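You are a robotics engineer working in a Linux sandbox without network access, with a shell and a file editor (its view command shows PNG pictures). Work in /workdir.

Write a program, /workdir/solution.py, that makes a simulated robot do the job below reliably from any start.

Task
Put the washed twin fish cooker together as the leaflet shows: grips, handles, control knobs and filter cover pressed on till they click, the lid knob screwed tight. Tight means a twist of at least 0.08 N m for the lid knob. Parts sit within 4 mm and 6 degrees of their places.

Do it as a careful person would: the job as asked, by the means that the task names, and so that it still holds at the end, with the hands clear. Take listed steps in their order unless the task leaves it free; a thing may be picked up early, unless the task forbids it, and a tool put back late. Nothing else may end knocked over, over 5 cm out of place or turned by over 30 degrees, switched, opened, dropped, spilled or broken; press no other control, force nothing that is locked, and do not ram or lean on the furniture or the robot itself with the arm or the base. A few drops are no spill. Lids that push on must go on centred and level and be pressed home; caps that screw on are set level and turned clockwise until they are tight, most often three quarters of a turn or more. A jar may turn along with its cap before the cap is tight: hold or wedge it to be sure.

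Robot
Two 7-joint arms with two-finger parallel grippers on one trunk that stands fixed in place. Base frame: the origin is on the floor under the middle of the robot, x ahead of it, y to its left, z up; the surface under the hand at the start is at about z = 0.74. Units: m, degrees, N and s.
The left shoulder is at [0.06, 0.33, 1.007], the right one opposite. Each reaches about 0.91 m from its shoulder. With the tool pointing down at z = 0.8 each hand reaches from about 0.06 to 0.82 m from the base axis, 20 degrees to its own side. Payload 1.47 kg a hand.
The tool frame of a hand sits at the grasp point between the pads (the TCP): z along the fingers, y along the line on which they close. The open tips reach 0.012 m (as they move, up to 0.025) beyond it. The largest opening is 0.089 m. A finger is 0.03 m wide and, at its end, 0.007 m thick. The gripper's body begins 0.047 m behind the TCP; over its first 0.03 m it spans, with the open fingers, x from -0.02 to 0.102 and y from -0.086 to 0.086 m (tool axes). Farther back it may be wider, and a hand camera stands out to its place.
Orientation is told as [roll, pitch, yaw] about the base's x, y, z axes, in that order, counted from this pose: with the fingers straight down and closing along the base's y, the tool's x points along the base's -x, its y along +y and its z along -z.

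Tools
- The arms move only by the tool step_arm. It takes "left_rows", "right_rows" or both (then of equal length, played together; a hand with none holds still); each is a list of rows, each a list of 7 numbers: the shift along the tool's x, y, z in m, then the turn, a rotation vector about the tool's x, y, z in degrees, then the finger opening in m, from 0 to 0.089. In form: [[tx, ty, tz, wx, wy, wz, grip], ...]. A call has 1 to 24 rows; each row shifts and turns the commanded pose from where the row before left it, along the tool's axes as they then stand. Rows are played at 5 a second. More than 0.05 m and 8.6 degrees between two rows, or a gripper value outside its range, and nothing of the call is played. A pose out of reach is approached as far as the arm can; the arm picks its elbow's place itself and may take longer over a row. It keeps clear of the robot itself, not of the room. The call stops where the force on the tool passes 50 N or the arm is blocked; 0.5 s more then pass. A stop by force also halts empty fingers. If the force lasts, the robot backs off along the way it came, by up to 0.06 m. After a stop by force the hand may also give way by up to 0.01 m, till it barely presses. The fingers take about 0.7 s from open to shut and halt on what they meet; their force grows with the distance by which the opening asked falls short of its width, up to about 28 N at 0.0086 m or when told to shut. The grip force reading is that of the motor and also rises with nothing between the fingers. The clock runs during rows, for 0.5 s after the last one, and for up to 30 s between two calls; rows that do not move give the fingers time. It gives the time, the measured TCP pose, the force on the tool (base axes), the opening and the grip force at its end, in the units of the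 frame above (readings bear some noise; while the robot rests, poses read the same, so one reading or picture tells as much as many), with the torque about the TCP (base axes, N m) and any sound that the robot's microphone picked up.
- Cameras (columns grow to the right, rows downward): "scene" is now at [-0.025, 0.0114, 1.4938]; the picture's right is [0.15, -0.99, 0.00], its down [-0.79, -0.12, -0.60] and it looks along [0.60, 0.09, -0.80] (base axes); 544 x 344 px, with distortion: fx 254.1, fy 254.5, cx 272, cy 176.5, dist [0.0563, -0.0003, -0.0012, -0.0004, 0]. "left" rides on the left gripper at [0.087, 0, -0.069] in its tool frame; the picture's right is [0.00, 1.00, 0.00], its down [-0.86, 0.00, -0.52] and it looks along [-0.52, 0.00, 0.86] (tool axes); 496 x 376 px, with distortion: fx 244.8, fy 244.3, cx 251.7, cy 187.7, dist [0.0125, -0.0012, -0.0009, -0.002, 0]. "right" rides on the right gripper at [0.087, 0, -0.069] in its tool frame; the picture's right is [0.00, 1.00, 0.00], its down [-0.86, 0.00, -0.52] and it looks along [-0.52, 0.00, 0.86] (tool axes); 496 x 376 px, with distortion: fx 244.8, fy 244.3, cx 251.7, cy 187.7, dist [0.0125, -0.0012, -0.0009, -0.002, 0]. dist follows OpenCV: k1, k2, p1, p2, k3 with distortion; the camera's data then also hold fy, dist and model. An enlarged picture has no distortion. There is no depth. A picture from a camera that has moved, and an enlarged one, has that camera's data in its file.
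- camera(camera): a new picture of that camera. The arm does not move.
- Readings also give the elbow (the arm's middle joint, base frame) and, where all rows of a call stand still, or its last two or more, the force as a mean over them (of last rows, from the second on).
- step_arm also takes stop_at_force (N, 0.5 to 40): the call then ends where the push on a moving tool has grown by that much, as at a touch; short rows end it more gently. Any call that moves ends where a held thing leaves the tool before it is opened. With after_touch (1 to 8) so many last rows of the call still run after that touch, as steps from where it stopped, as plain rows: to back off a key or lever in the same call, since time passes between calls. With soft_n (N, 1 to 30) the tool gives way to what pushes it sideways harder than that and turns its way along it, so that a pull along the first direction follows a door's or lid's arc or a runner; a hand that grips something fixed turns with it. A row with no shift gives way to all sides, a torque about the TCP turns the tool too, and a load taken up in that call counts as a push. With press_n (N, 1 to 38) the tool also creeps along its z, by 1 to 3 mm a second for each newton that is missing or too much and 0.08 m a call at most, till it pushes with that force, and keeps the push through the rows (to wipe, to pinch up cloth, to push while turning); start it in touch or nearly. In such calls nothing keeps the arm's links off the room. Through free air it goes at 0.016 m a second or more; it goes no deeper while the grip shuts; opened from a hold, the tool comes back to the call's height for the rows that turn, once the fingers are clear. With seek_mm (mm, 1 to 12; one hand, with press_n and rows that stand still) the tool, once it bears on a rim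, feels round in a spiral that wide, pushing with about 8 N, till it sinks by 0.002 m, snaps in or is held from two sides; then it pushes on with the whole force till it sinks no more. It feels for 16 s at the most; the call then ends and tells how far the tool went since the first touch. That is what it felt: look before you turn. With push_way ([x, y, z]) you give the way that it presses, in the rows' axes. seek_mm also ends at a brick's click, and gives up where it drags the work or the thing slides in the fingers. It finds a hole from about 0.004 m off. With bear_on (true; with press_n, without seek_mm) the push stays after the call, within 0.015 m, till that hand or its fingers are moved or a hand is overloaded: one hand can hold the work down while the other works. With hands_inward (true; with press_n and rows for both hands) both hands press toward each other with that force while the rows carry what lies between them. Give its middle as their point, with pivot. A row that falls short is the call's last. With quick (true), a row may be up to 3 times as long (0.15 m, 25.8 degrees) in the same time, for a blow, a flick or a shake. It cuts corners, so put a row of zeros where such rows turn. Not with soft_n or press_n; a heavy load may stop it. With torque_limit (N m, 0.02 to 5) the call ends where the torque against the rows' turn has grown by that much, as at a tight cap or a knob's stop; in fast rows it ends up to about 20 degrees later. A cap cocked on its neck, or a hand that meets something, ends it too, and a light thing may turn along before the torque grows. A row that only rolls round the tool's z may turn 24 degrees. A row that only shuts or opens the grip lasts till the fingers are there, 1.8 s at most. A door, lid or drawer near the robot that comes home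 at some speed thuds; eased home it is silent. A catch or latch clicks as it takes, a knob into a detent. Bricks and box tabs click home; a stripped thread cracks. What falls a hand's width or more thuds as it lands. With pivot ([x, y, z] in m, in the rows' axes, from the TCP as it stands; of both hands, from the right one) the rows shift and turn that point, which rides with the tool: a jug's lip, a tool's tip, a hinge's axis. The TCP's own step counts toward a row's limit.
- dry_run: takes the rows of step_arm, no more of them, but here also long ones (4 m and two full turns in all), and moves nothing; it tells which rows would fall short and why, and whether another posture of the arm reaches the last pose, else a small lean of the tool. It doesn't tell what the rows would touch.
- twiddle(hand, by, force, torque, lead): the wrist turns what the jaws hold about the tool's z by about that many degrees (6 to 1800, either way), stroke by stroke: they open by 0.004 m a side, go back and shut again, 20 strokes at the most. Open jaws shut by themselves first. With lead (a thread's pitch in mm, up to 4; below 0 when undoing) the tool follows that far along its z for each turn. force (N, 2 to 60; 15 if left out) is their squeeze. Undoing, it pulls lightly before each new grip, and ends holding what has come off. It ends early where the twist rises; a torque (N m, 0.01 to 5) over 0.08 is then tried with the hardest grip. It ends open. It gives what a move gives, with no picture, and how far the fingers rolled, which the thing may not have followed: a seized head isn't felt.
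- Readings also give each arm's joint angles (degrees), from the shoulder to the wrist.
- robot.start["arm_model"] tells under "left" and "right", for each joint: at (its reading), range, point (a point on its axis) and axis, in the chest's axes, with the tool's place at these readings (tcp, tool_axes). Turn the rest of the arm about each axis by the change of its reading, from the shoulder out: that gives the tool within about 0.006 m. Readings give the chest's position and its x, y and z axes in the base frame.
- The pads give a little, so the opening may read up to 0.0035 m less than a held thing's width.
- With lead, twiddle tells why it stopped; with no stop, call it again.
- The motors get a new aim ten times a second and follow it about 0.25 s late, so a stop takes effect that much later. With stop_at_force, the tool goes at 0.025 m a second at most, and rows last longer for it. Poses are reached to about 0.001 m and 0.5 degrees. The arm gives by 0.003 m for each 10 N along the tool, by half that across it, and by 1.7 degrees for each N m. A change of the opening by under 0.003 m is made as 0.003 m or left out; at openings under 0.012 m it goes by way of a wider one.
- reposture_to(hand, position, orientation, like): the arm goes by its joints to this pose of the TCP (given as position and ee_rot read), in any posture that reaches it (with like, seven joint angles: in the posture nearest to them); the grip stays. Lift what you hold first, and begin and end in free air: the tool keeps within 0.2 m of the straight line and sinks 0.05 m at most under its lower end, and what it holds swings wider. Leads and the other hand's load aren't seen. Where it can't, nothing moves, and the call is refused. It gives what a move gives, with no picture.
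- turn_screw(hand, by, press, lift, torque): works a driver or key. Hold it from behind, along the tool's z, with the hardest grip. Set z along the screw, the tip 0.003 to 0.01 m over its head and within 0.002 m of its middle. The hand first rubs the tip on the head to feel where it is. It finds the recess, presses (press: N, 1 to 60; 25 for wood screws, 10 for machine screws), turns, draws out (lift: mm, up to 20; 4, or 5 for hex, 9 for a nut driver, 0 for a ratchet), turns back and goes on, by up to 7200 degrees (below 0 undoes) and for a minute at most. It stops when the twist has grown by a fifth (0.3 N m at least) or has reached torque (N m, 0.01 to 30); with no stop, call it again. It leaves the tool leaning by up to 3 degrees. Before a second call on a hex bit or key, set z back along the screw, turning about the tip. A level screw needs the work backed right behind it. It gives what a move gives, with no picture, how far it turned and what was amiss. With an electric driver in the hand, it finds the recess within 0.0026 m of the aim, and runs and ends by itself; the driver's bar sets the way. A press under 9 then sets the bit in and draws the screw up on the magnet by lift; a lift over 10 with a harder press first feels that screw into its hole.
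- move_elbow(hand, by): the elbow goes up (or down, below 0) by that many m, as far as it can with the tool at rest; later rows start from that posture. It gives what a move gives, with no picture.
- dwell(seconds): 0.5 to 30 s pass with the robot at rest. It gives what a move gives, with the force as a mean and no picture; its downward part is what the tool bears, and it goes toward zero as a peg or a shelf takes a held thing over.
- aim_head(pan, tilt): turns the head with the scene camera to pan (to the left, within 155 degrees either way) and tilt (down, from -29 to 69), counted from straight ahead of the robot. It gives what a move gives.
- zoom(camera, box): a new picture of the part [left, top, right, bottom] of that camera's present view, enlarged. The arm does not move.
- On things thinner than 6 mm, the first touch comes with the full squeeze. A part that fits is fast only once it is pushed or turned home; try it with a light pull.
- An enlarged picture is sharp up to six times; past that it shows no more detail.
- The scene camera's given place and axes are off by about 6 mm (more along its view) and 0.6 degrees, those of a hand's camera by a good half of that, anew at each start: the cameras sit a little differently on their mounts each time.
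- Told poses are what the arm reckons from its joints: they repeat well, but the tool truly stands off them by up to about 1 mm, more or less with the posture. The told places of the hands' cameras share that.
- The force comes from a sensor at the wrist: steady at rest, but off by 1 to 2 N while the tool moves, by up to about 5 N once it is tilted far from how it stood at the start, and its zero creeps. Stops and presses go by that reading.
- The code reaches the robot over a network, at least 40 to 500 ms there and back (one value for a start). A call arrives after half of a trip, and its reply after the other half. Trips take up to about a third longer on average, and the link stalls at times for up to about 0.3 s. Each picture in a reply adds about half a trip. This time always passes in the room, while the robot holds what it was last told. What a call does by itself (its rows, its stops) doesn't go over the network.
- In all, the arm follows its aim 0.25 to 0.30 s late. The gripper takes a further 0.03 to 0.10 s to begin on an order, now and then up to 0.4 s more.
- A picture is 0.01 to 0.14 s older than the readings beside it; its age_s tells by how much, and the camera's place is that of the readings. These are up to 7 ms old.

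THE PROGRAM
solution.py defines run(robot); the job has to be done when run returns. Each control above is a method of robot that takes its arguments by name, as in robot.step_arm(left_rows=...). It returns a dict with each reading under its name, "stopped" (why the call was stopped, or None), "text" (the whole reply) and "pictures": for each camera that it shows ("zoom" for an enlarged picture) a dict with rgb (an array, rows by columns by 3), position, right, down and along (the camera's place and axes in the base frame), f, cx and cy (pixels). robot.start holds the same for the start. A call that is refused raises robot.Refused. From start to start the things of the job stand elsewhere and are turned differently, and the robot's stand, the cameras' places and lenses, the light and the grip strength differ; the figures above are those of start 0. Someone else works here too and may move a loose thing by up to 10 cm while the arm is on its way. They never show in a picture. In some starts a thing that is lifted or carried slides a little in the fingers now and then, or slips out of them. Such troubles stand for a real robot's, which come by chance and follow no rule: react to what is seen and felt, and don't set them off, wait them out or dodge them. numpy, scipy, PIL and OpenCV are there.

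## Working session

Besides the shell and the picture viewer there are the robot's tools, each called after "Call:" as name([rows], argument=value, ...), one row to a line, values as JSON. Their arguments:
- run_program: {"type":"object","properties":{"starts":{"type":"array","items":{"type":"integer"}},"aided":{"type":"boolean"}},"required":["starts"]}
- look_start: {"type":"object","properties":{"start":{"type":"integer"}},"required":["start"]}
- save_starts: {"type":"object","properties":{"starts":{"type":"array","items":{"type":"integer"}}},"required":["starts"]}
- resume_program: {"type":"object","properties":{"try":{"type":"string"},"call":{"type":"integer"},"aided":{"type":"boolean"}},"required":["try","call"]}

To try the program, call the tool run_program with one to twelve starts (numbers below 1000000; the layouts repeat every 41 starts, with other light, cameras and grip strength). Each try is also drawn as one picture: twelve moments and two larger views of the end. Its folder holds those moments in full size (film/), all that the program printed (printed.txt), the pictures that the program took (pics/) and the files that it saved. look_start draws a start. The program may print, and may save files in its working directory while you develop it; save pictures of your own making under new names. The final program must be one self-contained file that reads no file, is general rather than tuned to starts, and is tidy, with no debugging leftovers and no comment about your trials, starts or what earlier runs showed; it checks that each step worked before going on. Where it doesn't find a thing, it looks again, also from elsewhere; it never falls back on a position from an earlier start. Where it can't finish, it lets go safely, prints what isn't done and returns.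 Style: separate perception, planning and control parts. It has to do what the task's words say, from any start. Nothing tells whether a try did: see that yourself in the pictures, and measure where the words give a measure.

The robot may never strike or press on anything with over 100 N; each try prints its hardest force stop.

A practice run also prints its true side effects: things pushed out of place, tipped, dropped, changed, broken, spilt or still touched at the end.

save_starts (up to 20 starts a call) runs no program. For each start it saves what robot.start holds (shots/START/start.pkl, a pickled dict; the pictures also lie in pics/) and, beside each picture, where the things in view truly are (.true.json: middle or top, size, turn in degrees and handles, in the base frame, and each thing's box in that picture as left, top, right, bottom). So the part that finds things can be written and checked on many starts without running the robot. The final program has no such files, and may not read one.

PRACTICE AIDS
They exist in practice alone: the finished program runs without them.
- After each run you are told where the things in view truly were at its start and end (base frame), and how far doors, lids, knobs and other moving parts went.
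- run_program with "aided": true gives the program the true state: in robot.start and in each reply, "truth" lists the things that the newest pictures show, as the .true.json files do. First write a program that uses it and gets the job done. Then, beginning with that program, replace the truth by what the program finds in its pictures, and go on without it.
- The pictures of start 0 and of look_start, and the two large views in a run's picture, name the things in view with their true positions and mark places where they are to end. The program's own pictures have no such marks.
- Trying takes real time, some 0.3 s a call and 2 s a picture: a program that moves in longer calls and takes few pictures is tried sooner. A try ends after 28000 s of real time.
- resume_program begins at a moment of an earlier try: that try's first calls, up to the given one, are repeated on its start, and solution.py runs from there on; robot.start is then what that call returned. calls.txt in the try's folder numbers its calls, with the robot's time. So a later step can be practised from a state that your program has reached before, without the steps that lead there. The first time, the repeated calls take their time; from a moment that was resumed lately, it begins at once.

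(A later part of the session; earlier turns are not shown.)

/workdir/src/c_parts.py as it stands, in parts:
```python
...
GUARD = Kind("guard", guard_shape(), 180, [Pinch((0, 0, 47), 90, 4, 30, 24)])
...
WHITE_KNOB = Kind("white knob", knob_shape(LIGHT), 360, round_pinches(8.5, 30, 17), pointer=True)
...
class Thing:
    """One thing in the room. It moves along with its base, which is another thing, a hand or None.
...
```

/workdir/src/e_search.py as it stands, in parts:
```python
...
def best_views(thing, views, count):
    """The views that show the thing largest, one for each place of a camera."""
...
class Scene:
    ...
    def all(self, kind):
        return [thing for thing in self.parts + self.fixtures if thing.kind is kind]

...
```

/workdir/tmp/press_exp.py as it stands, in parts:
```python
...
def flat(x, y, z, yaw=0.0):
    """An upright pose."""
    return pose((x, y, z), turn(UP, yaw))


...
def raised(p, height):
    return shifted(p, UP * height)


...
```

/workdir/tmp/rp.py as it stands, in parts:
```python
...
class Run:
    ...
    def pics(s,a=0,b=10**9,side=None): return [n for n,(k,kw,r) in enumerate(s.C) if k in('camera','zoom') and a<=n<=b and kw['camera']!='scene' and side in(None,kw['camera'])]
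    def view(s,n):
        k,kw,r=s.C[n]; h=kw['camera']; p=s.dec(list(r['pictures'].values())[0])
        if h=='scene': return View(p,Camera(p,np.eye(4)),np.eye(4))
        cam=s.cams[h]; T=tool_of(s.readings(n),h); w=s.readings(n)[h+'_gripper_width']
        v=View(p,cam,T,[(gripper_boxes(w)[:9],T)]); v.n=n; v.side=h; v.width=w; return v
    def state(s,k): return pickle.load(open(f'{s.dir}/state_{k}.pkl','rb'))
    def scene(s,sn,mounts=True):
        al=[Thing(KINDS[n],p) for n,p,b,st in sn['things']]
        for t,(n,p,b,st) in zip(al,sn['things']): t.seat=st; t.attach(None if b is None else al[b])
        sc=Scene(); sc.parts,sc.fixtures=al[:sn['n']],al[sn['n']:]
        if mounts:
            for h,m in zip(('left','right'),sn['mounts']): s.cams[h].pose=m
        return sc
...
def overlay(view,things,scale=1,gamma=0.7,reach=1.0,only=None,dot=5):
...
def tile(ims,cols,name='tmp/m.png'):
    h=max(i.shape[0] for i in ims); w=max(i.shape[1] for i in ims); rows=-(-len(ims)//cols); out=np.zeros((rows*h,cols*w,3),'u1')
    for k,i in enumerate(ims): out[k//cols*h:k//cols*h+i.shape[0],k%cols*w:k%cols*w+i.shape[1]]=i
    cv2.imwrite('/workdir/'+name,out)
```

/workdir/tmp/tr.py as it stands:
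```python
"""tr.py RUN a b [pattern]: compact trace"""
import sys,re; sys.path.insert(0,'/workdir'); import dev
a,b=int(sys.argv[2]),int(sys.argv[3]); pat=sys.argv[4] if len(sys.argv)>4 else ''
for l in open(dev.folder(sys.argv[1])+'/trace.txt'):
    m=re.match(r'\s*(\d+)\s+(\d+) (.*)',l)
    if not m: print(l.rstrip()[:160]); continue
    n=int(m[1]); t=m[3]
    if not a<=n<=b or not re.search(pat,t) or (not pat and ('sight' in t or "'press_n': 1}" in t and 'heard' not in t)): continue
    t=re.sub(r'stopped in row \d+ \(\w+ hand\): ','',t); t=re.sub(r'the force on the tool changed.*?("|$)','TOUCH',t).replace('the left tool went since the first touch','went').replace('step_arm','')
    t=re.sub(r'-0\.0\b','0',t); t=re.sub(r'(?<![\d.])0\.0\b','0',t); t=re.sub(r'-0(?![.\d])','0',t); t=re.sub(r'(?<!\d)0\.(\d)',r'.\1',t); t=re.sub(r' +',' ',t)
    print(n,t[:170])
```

```bash
cd /workdir; python tmp/tr.py 027_start4 45 400 'STEP|gauge|landed|SETB|heard|load|plan' | cut -c1-140 | head -95
```

```text
45 STEP 0 drip cup real 139s
45  plan left FINAL hold (0 0 45)y0t180 tilt 0 open 65/43 to (655 251 804)y-15t0 .3s
62  load .72 (0 0 0)[0 0 0] ERR(1 0 -1)y0t0/0
62  gauge housing .48 (-.2 -.2 .5)[-.1 .1 0]ERR(0 1 0)y0t0/0
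65  load .68 (0 0 0)[0 0 0] ERR(0 0 -1)y0t0/0
65  gauge housing .49 (.1 0 0)[0 0 0]ERR(0 1 0)y0t0/0
69  landed True (.5 -.1 -.1)[0 -.1 .1]
77  gauge housing .59 (.2 -.2 0)[0 0 -.1]ERR(0 1 0)y0t0/0
78  gauge drip cup .67 (-.5 -.4 0)[0 0 0]ERR(0 -1 -1)y0t0/0 seat (-.4 -.5 0)[0 0 0]
78 STEP 1 side grip real 235s
78  plan left FINAL hold (0 0 18)y0t180 tilt 0 open 89/84 to (361 236 830)y-15t0 .3s
94  load .68 (0 0 0)[0 0 0] ERR(0 0 0)y0t0/0
94  gauge housing .53 (.1 0 0)[0 0 0]ERR(1 1 0)y0t0/0
99  load .47 (0 0 0)[0 0 0] ERR(1 -1 0)y0t0/0
99  gauge housing .38 (.3 .3 0)[0 0 0]ERR(1 1 0)y0t0/0
103  landed True (.4 -.6 1.5)[-.3 -.2 -.2]
104  > {'press_n': 24} (361.7 236.2 846.1) F [-5.0, .5, 23.4] w 84.0 ['heard: snap']
112  gauge housing .65 (-.4 0 0)[0 0 .1]ERR(0 1 0)y0t0/0
113  gauge side grip .93 (-.8 -.1 0)[0 0 -.2]ERR(0 0 0)y0t0/0 seat (-.8 -.3 0)[0 0 -.2]
113 STEP 2 side grip real 341s
113  plan left FINAL hold (0 0 18)y0t180 tilt 0 open 89/84 to (631 165 830)y-15t0 .2s
128  load .73 (0 0 0)[0 0 0] ERR(1 0 0)y0t1/0
128  gauge housing .52 (.1 .3 0)[0 0 0]ERR(1 1 0)y0t0/0
132  load .60 (0 0 0)[0 0 0] ERR(0 0 -1)y0t1/1
132  gauge housing .55 (-.1 .3 0)[0 0 -.1]ERR(1 2 0)y0t0/0
136  landed True (.4 -.7 1.3)[.1 0 -.1]
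137  > {'press_n': 24} (630.4 164.8 848.4) F [-2.0, .8, 24.3] w 84.0 ['heard: snap']
145  gauge housing .70 (-.1 -.9 0)[0 0 0]ERR(0 1 0)y0t0/0
146  gauge side grip .92 (.1 -.4 0)[0 0 0]ERR(0 0 0)y0t0/0 seat (.2 -.3 0)[0 0 0]
146 STEP 3 pot real 439s
146  plan left FINAL hold (0 95 98)y180t155 tilt 25 open 36/14 to (501 220 768)y165t0 .2s
161  load .71 (-3.9 .4 5.0)[-.4 -.2 -.1] ERR(-1 5 -3)y0t0/1
167  landed True (-.4 -1.5 9.3)[1.6 -.1 -.1]
174  gauge housing .71 (0 .1 0)[0 0 0]ERR(0 1 0)y0t0/0
174  gauge pot .90 (-2.1 -.6 0)[0 0 -.1]ERR(0 0 0)y0t0/0 seat (-1.9 -1.1 0)[0 0 -.1]
186  gauge housing .72 (.1 .1 0)[0 0 0]ERR(1 1 0)y0t0/0
186  gauge pot .89 (-.3 -.6 -.6)[-.3 .1 .2]ERR(0 1 0)y0t0/0 seat (-.6 -.3 0)[0 0 .3]
186 STEP 4 heater real 550s
186  plan left FINAL hold (0 88 122)y0t180 tilt 0 open 70/48 to (512 262 772)y-15t0 .3s
201  load .48 (0 .1 -.1)[-.1 0 0] ERR(0 -1 0)y0t0/1
206  load .51 (0 .1 -.1)[0 0 0] ERR(0 -1 0)y0t0/0
210  landed True (.7 -.2 .6)[-.2 0 -.1]
217  gauge housing .60 (.7 .2 0)[0 0 -.1]ERR(1 1 0)y0t0/0
217  gauge heater .57 (-.1 0 0)[0 0 -.1]ERR(0 -1 0)y0t0/0 seat (-.1 0 0)[0 0 -.1]
217 STEP 5 red knob real 623s
217  plan left FINAL hold (0 0 30)y0t180 tilt 0 open 52/30 to (499 357 900)y-15t0 .5s
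223  plan left FINAL hold (0 0 30)y0t180 tilt 0 open 52/30 to (499 357 900)y-15t0 .4s
235  load .76 (0 0 0)[0 0 0] ERR(0 0 1)y0t0/0
235  gauge heater .45 (0 .2 0)[0 0 -.1]ERR(0 -1 0)y0t0/0 seat (-.1 .2 0)[0 0 -.3]
240  load .78 (0 0 0)[0 0 0] ERR(0 0 0)y1t0/0
240  gauge heater .47 (-.2 .4 0)[0 0 -.1]ERR(0 -1 0)y0t0/0 seat (-.3 .5 0)[0 0 -.4]
244  landed True (-.2 -.4 1.7)[-.1 -.1 .1]
245  > {'press_n': 24} (498.8 358.0 929.2) F [-1.6, -1.5, 23.2] w 29.9 ['heard: snap']
253  gauge housing .58 (-.4 .4 0)[0 0 .1]ERR(1 2 0)y0t0/0
254  gauge heater .58 (-.4 -.1 0)[0 0 -.1]ERR(-1 0 0)y0t0/0 seat (-.7 .4 0)[0 0 -.5]
254  gauge red knob .80 (0 .4 0)[0 0 0]ERR(0 1 -1)y1t0/0 seat (-.1 .3 0)[0 0 0]
254 STEP 6 white knob real 702s
254  plan left FINAL hold (0 0 30)y-90t180 tilt 0 open 52/30 to (572 338 900)y-15t0 .5s
269  load .59 (0 0 0)[0 0 0] ERR(-1 0 0)y1t0/0
269  gauge heater .49 (0 -.9 0)[0 0 0]ERR(-1 -1 0)y0t0/0 seat (-.5 -.5 0)[0 0 -.5]
274  load .57 (0 0 0)[0 0 0] ERR(-1 0 0)y1t0/0
274  gauge heater .49 (-.2 0 0)[0 0 -.1]ERR(-1 -1 0)y0t0/0 seat (-.7 -.5 0)[0 0 -.6]
278  landed True (-.5 .4 1.7)[0 0 .1]
279  > {'press_n': 24} (571.7 337.9 928.3) F [-.7, 0, 21.8] w 29.9 ['heard: snap']
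287  gauge housing .54 (-.2 -.1 0)[0 0 0]ERR(1 1 1)y0t0/0
288  gauge heater .55 (.5 .3 0)[0 0 .2]ERR(0 -1 0)y0t0/0 seat (-.3 -.1 0)[0 0 -.3]
288  gauge white knob .77 (.2 .5 0)[0 0 0]ERR(0 0 0)y0t0/0 seat (.1 .6 0)[0 0 0]
288 STEP 7 guard real 749s
288  plan right stage hold (0 0 60)y90t180 tilt 0 open 26/4 to (450 -250 748)y180t0 1.0s
303  load .43 (0 0 0)[0 0 0] ERR(0 -1 -1)y0t0/0
310  plan left FINAL hold (0 0 60)y90t180 tilt 0 open 26/4 to (500 215 786)y-15t0 .5s
328  load .62 (-1.0 -.1 7.4)[0 -.9 .1] ERR(0 -1 -9)y0t1/0
333  load .67 (0 0 0)[0 .1 0] ERR(0 -1 -8)y0t0/1
338  landed False (-1.0 1.1 14.6)[.1 0 0]
339  load .66 (0 0 0)[0 0 0] ERR(0 -1 -8)y0t0/1
345  landed False (-.5 0 15.0)[-.1 .2 .2]
346  load .67 (0 0 0)[0 0 0] ERR(-1 -1 -8)y0t0/1
350  load .68 (0 0 0)[0 0 0] ERR(0 -1 -8)y0t0/0
359  landed False (2.8 1.3 15.5)[0 0 -.3]
360  load .67 (0 0 0)[0 0 0] ERR(0 -1 -8)y0t0/1
364  load .68 (0 0 0)[0 0 0] ERR(0 -1 -9)y0t0/1
369  landed False (-1.0 -.8 14.8)[.1 0 .2]
369 SETBACK the guard doesn't go in
374  load .60 (0 0 0)[0 0 0] ERR(0 2 -9)y0t0/1
388  gauge housing .57 (-.1 .1 0)[0 0 0]ERR(1 2 1)y0t0/0
392  plan left FINAL hold (0 0 60)y90t180 tilt 0 open 26/4 to (500 216 786)y-15t0 .5s
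```

```bash
cd /workdir; python tmp/tr.py 027_start1 45 500 'STEP|landed|SETB|heard|plan|measure.*knob|sight.*knob' | cut -c1-140 | head -90
```

```text
65  landed True (-.1 .1 .2)[-.1 -.1 -.1]
72 STEP 1 side grip real 203s
72  plan left stage hold (0 -3 31)y-90t170 tilt 10 open 46/24 to (325 350 740)y90t0 .6s
94  plan left FINAL hold (0 0 18)y180t180 tilt 0 open 89/84 to (714 211 830)y161t0 .2s
117  landed True (-.4 0 1.2)[.1 .1 -.2]
118  > {'press_n': 24} (714.3 211.3 847.8) F [4.2, -.7, 20.7] w 84.0 ['heard: snap']
127 STEP 2 side grip real 339s
127  plan left FINAL hold (0 0 18)y180t180 tilt 0 open 89/84 to (449 301 830)y161t0 .3s
150  landed True (-.4 -.3 1.2)[.1 0 .2]
151  > {'press_n': 24} (449.9 300.5 846.9) F [-2.7, -1.3, 23.9] w 84.0 ['heard: snap']
160 STEP 3 pot real 428s
160  plan left FINAL hold (0 95 98)y0t155 tilt 25 open 36/14 to (575 237 768)y-19t0 .2s
184  landed True (.2 -.6 10.7)[2.2 1.0 -.7]
191 STEP 4 heater real 532s
191  plan left FINAL hold (0 88 122)y180t180 tilt 0 open 70/48 to (561 196 772)y161t0 .3s
215  landed True (-.4 -.9 3.7)[-.5 0 -.2]
222 STEP 5 red knob real 595s
222  plan left stage hold (-1 -2 30)y60t175 tilt 18 open 52/30 to (300 825 748)y0t0 .7s
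228  measure red knob .69 (290 858 746)y23t24 (0 .1 1.1)[-1.1 .6 .8] ERR(0 1 1)y0t24/21
228  sight red knob .42 (290 866 756)y-49t47 .1s
241  plan left FINAL hold (0 0 30)y180t180 tilt 0 open 52/30 to (569 100 900)y161t0 .4s
247  measure red knob .83 (301 824 748)y-1t0 (.4 -.3 0)[0 0 -1.5] ERR(0 1 1)y0t0/0
247  sight red knob .81 (300 824 749)y0t1 .1s
267  landed True (.3 0 1.7)[.3 -.1 .1]
268  > {'press_n': 24} (569.2 99.8 928.8) F [.2, -.2, 21.7] w 30.0 ['heard: snap']
276 STEP 6 white knob real 708s
276  plan left FINAL hold (-1 -2 30)y60t175 tilt 5 open 52/30 to (498 124 900)y161t0 .5s
281  measure white knob .24 (595 837 748)y93t0 (-.4 7.0 0)[0 0 66.7] 
281  sight white knob .26 (595 839 750)y-84t6 .1s
285  measure white knob .37 (594 835 748)y-172t0 (-.9 -2.7 0)[0 0 94.3] ERR(360 52 2)y33t0/30
285  sight white knob .33 (596 836 740)y36t3 .1s
285  plan left FINAL hold (2 1 30)y-150t175 tilt 5 open 52/30 to (498 124 900)y161t0 .4s
289  measure white knob .16 (596 836 748)y151t0 (2.0 1.4 0)[0 0 -36.2] 
289  sight white knob .25 (599 720 742)y-61t3 .1s
293  measure white knob .36 (594 835 748)y140t0 (-2.2 -1.4 0)[0 0 -11.8] ERR(360 52 2)y-15t0/30
293  sight white knob .32 (596 836 740)y-108t3 .1s
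293  plan left FINAL hold (0 2 30)y-90t175 tilt 5 open 52/30 to (498 124 900)y161t0 .4s
297  measure white knob .27 (595 837 747)y48t14 (1.4 2.4 -1.0)[-6.6 14.4 -91.8] 
297  sight white knob .28 (596 839 749)y-132t17 .1s
301  measure white knob .37 (594 835 748)y180t0 (-1.5 -2.4 1.0)[12.5 -12.7 131.6] ERR(360 52 2)y25t0/30
301  sight white knob .32 (595 836 740)y-108t3 .1s
301  plan left FINAL hold (2 1 30)y-150t175 tilt 5 open 52/30 to (498 124 900)y161t0 .4s
305  measure white knob .19 (596 836 748)y124t0 (2.0 1.8 0)[0 0 -55.7] 
305  sight white knob .23 (598 836 752)y11t12 .1s
309  measure white knob .36 (595 835 748)y148t0 (-.9 -1.7 0)[0 0 24.3] ERR(361 52 2)y-7t0/30
309  sight white knob .32 (597 836 740)y36t3 .1s
309  plan left FINAL hold (0 2 30)y-90t175 tilt 5 open 52/30 to (498 124 900)y161t0 .4s
313  measure white knob .25 (595 837 748)y102t13 (.6 2.7 -.4)[3.1 13.3 -45.0] 
313  sight white knob .29 (596 839 749)y-132t15 .1s
317  measure white knob .36 (594 835 748)y-177t0 (-1.3 -2.9 .4)[1.0 -14.4 79.4] ERR(360 52 2)y28t0/30
317  sight white knob .33 (596 836 740)y-108t3 .1s
317  plan left FINAL hold (2 1 30)y-150t175 tilt 5 open 52/30 to (498 124 900)y161t0 .4s
321  measure white knob .18 (596 836 748)y-12t0 (1.7 1.5 0)[0 0 164.8] 
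321  sight white knob .29 (596 835 741)y-144t14 .1s
325  measure white knob .37 (595 835 748)y100t0 (-1.2 -.9 0)[0 0 112.1] ERR(361 52 2)y-55t0/30
325  sight white knob .33 (596 836 740)y36t3 .1s
325  plan left FINAL hold (0 4 31)y-90t170 tilt 10 open 52/30 to (498 124 900)y161t0 .3s
329  measure white knob .23 (597 835 748)y49t0 (1.8 .2 0)[0 0 -50.6] 
329  sight white knob .25 (598 835 750)y-131t9 .1s
333  measure white knob .37 (594 834 748)y92t0 (-2.3 -1.1 0)[0 0 42.4] ERR(360 51 2)y-63t0/30
333  sight white knob .33 (596 836 740)y-108t3 .1s
333  plan left FINAL hold (0 4 31)y-90t170 tilt 10 open 52/30 to (498 124 900)y161t0 .3s
337  measure white knob .20 (597 835 748)y27t0 (2.9 .5 0)[0 0 -64.9] 
337  sight white knob .24 (599 835 749)y-47t10 .1s
341  measure white knob .36 (594 835 748)y178t0 (-3.0 0 0)[0 0 151.7] ERR(360 52 2)y23t0/30
341  sight white knob .33 (596 836 740)y-72t3 .1s
341  plan left FINAL hold (2 1 30)y-150t175 tilt 5 open 52/30 to (498 124 900)y161t0 .4s
345  measure white knob .25 (596 836 748)y-59t12 (1.7 .8 .2)[-10.7 9.6 122.0] 
345  sight white knob .28 (596 835 742)y13t14 .1s
349  measure white knob .36 (595 834 748)y143t0 (-1.2 -1.5 -.2)[8.4 -14.4 -157.4] ERR(361 51 2)y-12t0/30
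349  sight white knob .32 (596 835 740)y36t3 .1s
349  plan left FINAL hold (0 2 30)y-90t175 tilt 5 open 52/30 to (498 124 900)y161t0 .4s
353  measure white knob .24 (594 836 748)y157t16 (-.2 2.4 0)[2.4 16.0 15.3] 
353  sight white knob .29 (594 836 741)y-132t15 .2s
357  measure white knob .36 (594 834 748)y135t0 (-.6 -2.2 0)[-3.5 -15.9 -23.5] ERR(360 51 2)y-20t0/30
357  sight white knob .31 (596 835 739)y-108t3 .1s
357  plan left FINAL hold (0 2 30)y-90t175 tilt 5 open 52/30 to (498 124 900)y161t0 .4s
361  measure white knob .24 (597 836 747)y-3t18 (3.0 1.6 -.6)[2.1 -22.9 -137.4] 
361  sight white knob .27 (597 839 750)y14t19 .1s
365  measure white knob .37 (594 834 748)y143t0 (-2.8 -1.3 .6)[-3.9 23.5 146.0] ERR(360 51 2)y-12t0/30
365  sight white knob .33 (596 836 740)y-108t3 .1s
365  plan left FINAL hold (0 2 30)y-90t175 tilt 5 open 52/30 to (498 124 900)y161t0 .4s
369  measure white knob .16 (596 837 748)y164t0 (2.1 2.2 0)[0 0 20.5] 
369  sight white knob .28 (596 839 748)y-132t15 .1s
373  measure white knob .37 (594 835 748)y-179t0 (-1.7 -2.1 0)[0 0 17.6] ERR(360 52 2)y26t0/30
373  sight white knob .33 (596 836 740)y-108t3 .1s
373  plan left FINAL hold (2 1 30)y-150t175 tilt 5 open 52/30 to (498 124 900)y161t0 .4s
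377  measure white knob .18 (596 836 748)y-10t0 (1.6 1.9 0)[0 0 168.4] 
377  sight white knob .26 (599 837 749)y-142t13 .1s
381  measure white knob .35 (594 834 748)y28t0 (-1.9 -2.1 0)[0 0 38.2] ERR(360 51 2)y-127t0/30
```

```bash
cd /workdir/tmp; cat > g4.py <<'E'
from rp import *
ims=[]
R=Run('027_start4')
for n in (303,328):
    l=[l for l in R.looks if l[1]==n and 'load' in l[0]][0]; S=R.scene(l[3]); v=R.view(n); g=S.all(GUARD)[0]
    ims.append(overlay(v,S.parts,1.3,only=[g],dot=7))
    if n==328:
        g.pose=raised(g.pose,0.008); ims.append(overlay(v,S.parts,1.3,only=[g],dot=7))
R=Run('027_start1'); S=R.scene(R.state(0)); k=S.all(WHITE_KNOB)[0]
V=[R.view(n) for n in R.pics(0,36,'left')]
true=Thing(WHITE_KNOB,flat(.234,.783,.746))
for t in (k,true):
    v=best_views(t,V,1)[0]; print(v.n,v.whole); ims.append(overlay(v,S.parts,1.3,only=[k],dot=7))
ims.append(overlay(R.view(281),S.parts,1.3,only=[k],dot=7))
tile(ims,3)
E
python g4.py; cd ..; grep -h "sight" runs/027_start1/trace.txt | head -24 | cut -c12-70 | paste - - | column -t -s $'\t'
```

```text
27 False
27 Falsebash: column: command not found
```

View /workdir/tmp/m.png

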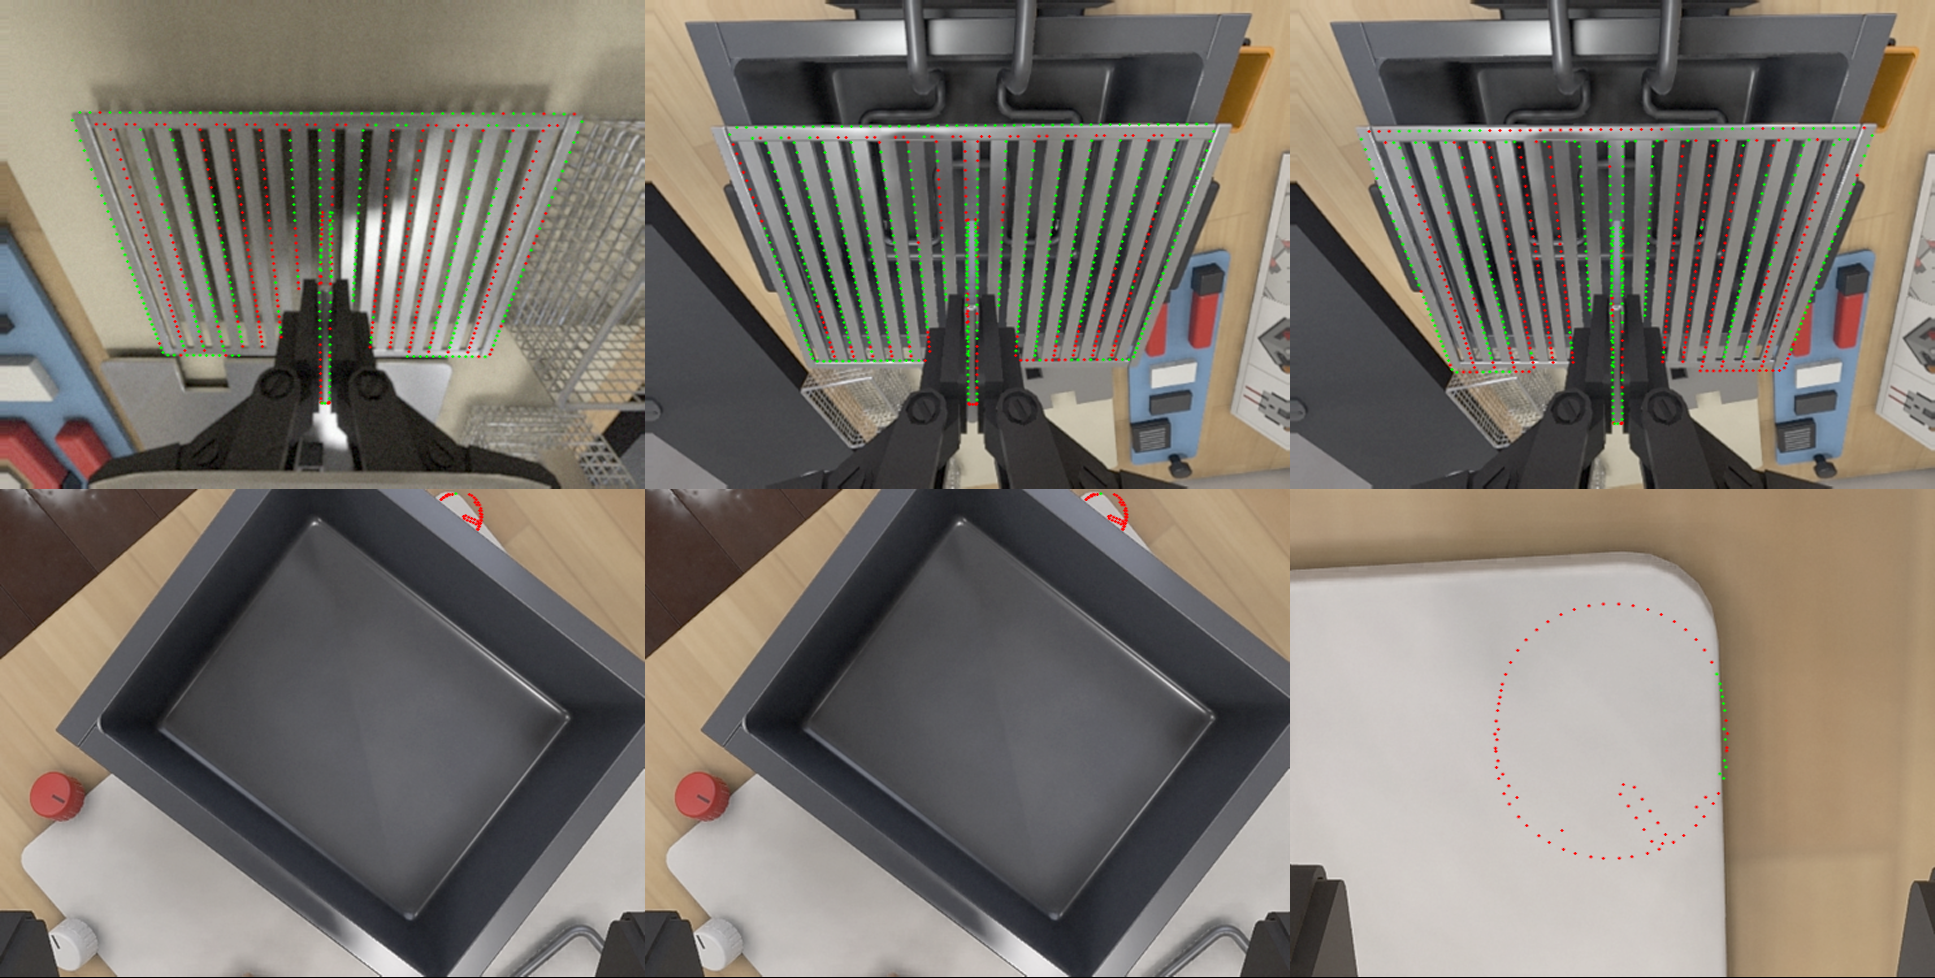

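```bash
cd /workdir && ls && wc -l src/* && ls tmp | head -100
```

```text
__pycache__
ba.py
build.py
dev.py
devhooks.py
devlib.py
devshapes.py
dimfit.py
lab.py
lg.sh
montage.py
old
ortho.py
pics
rect.py
runs
shots
shw.py
solution.py
src
start0
tmp
   154 src/a_geometry.py
   105 src/b_shape.py
   410 src/c_parts.py
   276 src/d_vision.py
   247 src/e_search.py
   156 src/f_arm.py
   387 src/g_plan.py
   162 src/h_control.py
   438 src/i_job.py
  2335 total
both.sh
cal1.py
cal2.py
cal3.py
cal4.py
cal7.pkl
d1.py
d2.py
d_vision_bak.py
d_vision_linear.py
df1.py
df2.py
df3.py
df4.py
df5.py
dims.py
e1.py
e2.py
e3.py
ed.py
f1.py
f_arm_new.py
fit7.pkl
fixtures.pkl
free.py
g1.py
g2.py
g3.py
g4.py
grip_overlay.py
h1.py
leaflet.png
load.py
m.png
m2.png
mkscenes.py
o1
o1.txt
o2
o2.txt
p2r.png
p3r.png
panel0.png
panel1.png
panel2.png
panel3.png
panel4.png
panel5.png
plantest.py
press_exp.py
rp.py
s12.png
s7.png
show.py
stiff.py
t.py
t1.py
t2.py
t3.py
t4.py
t5.py
tr.py
v1.py
val.pkl
```

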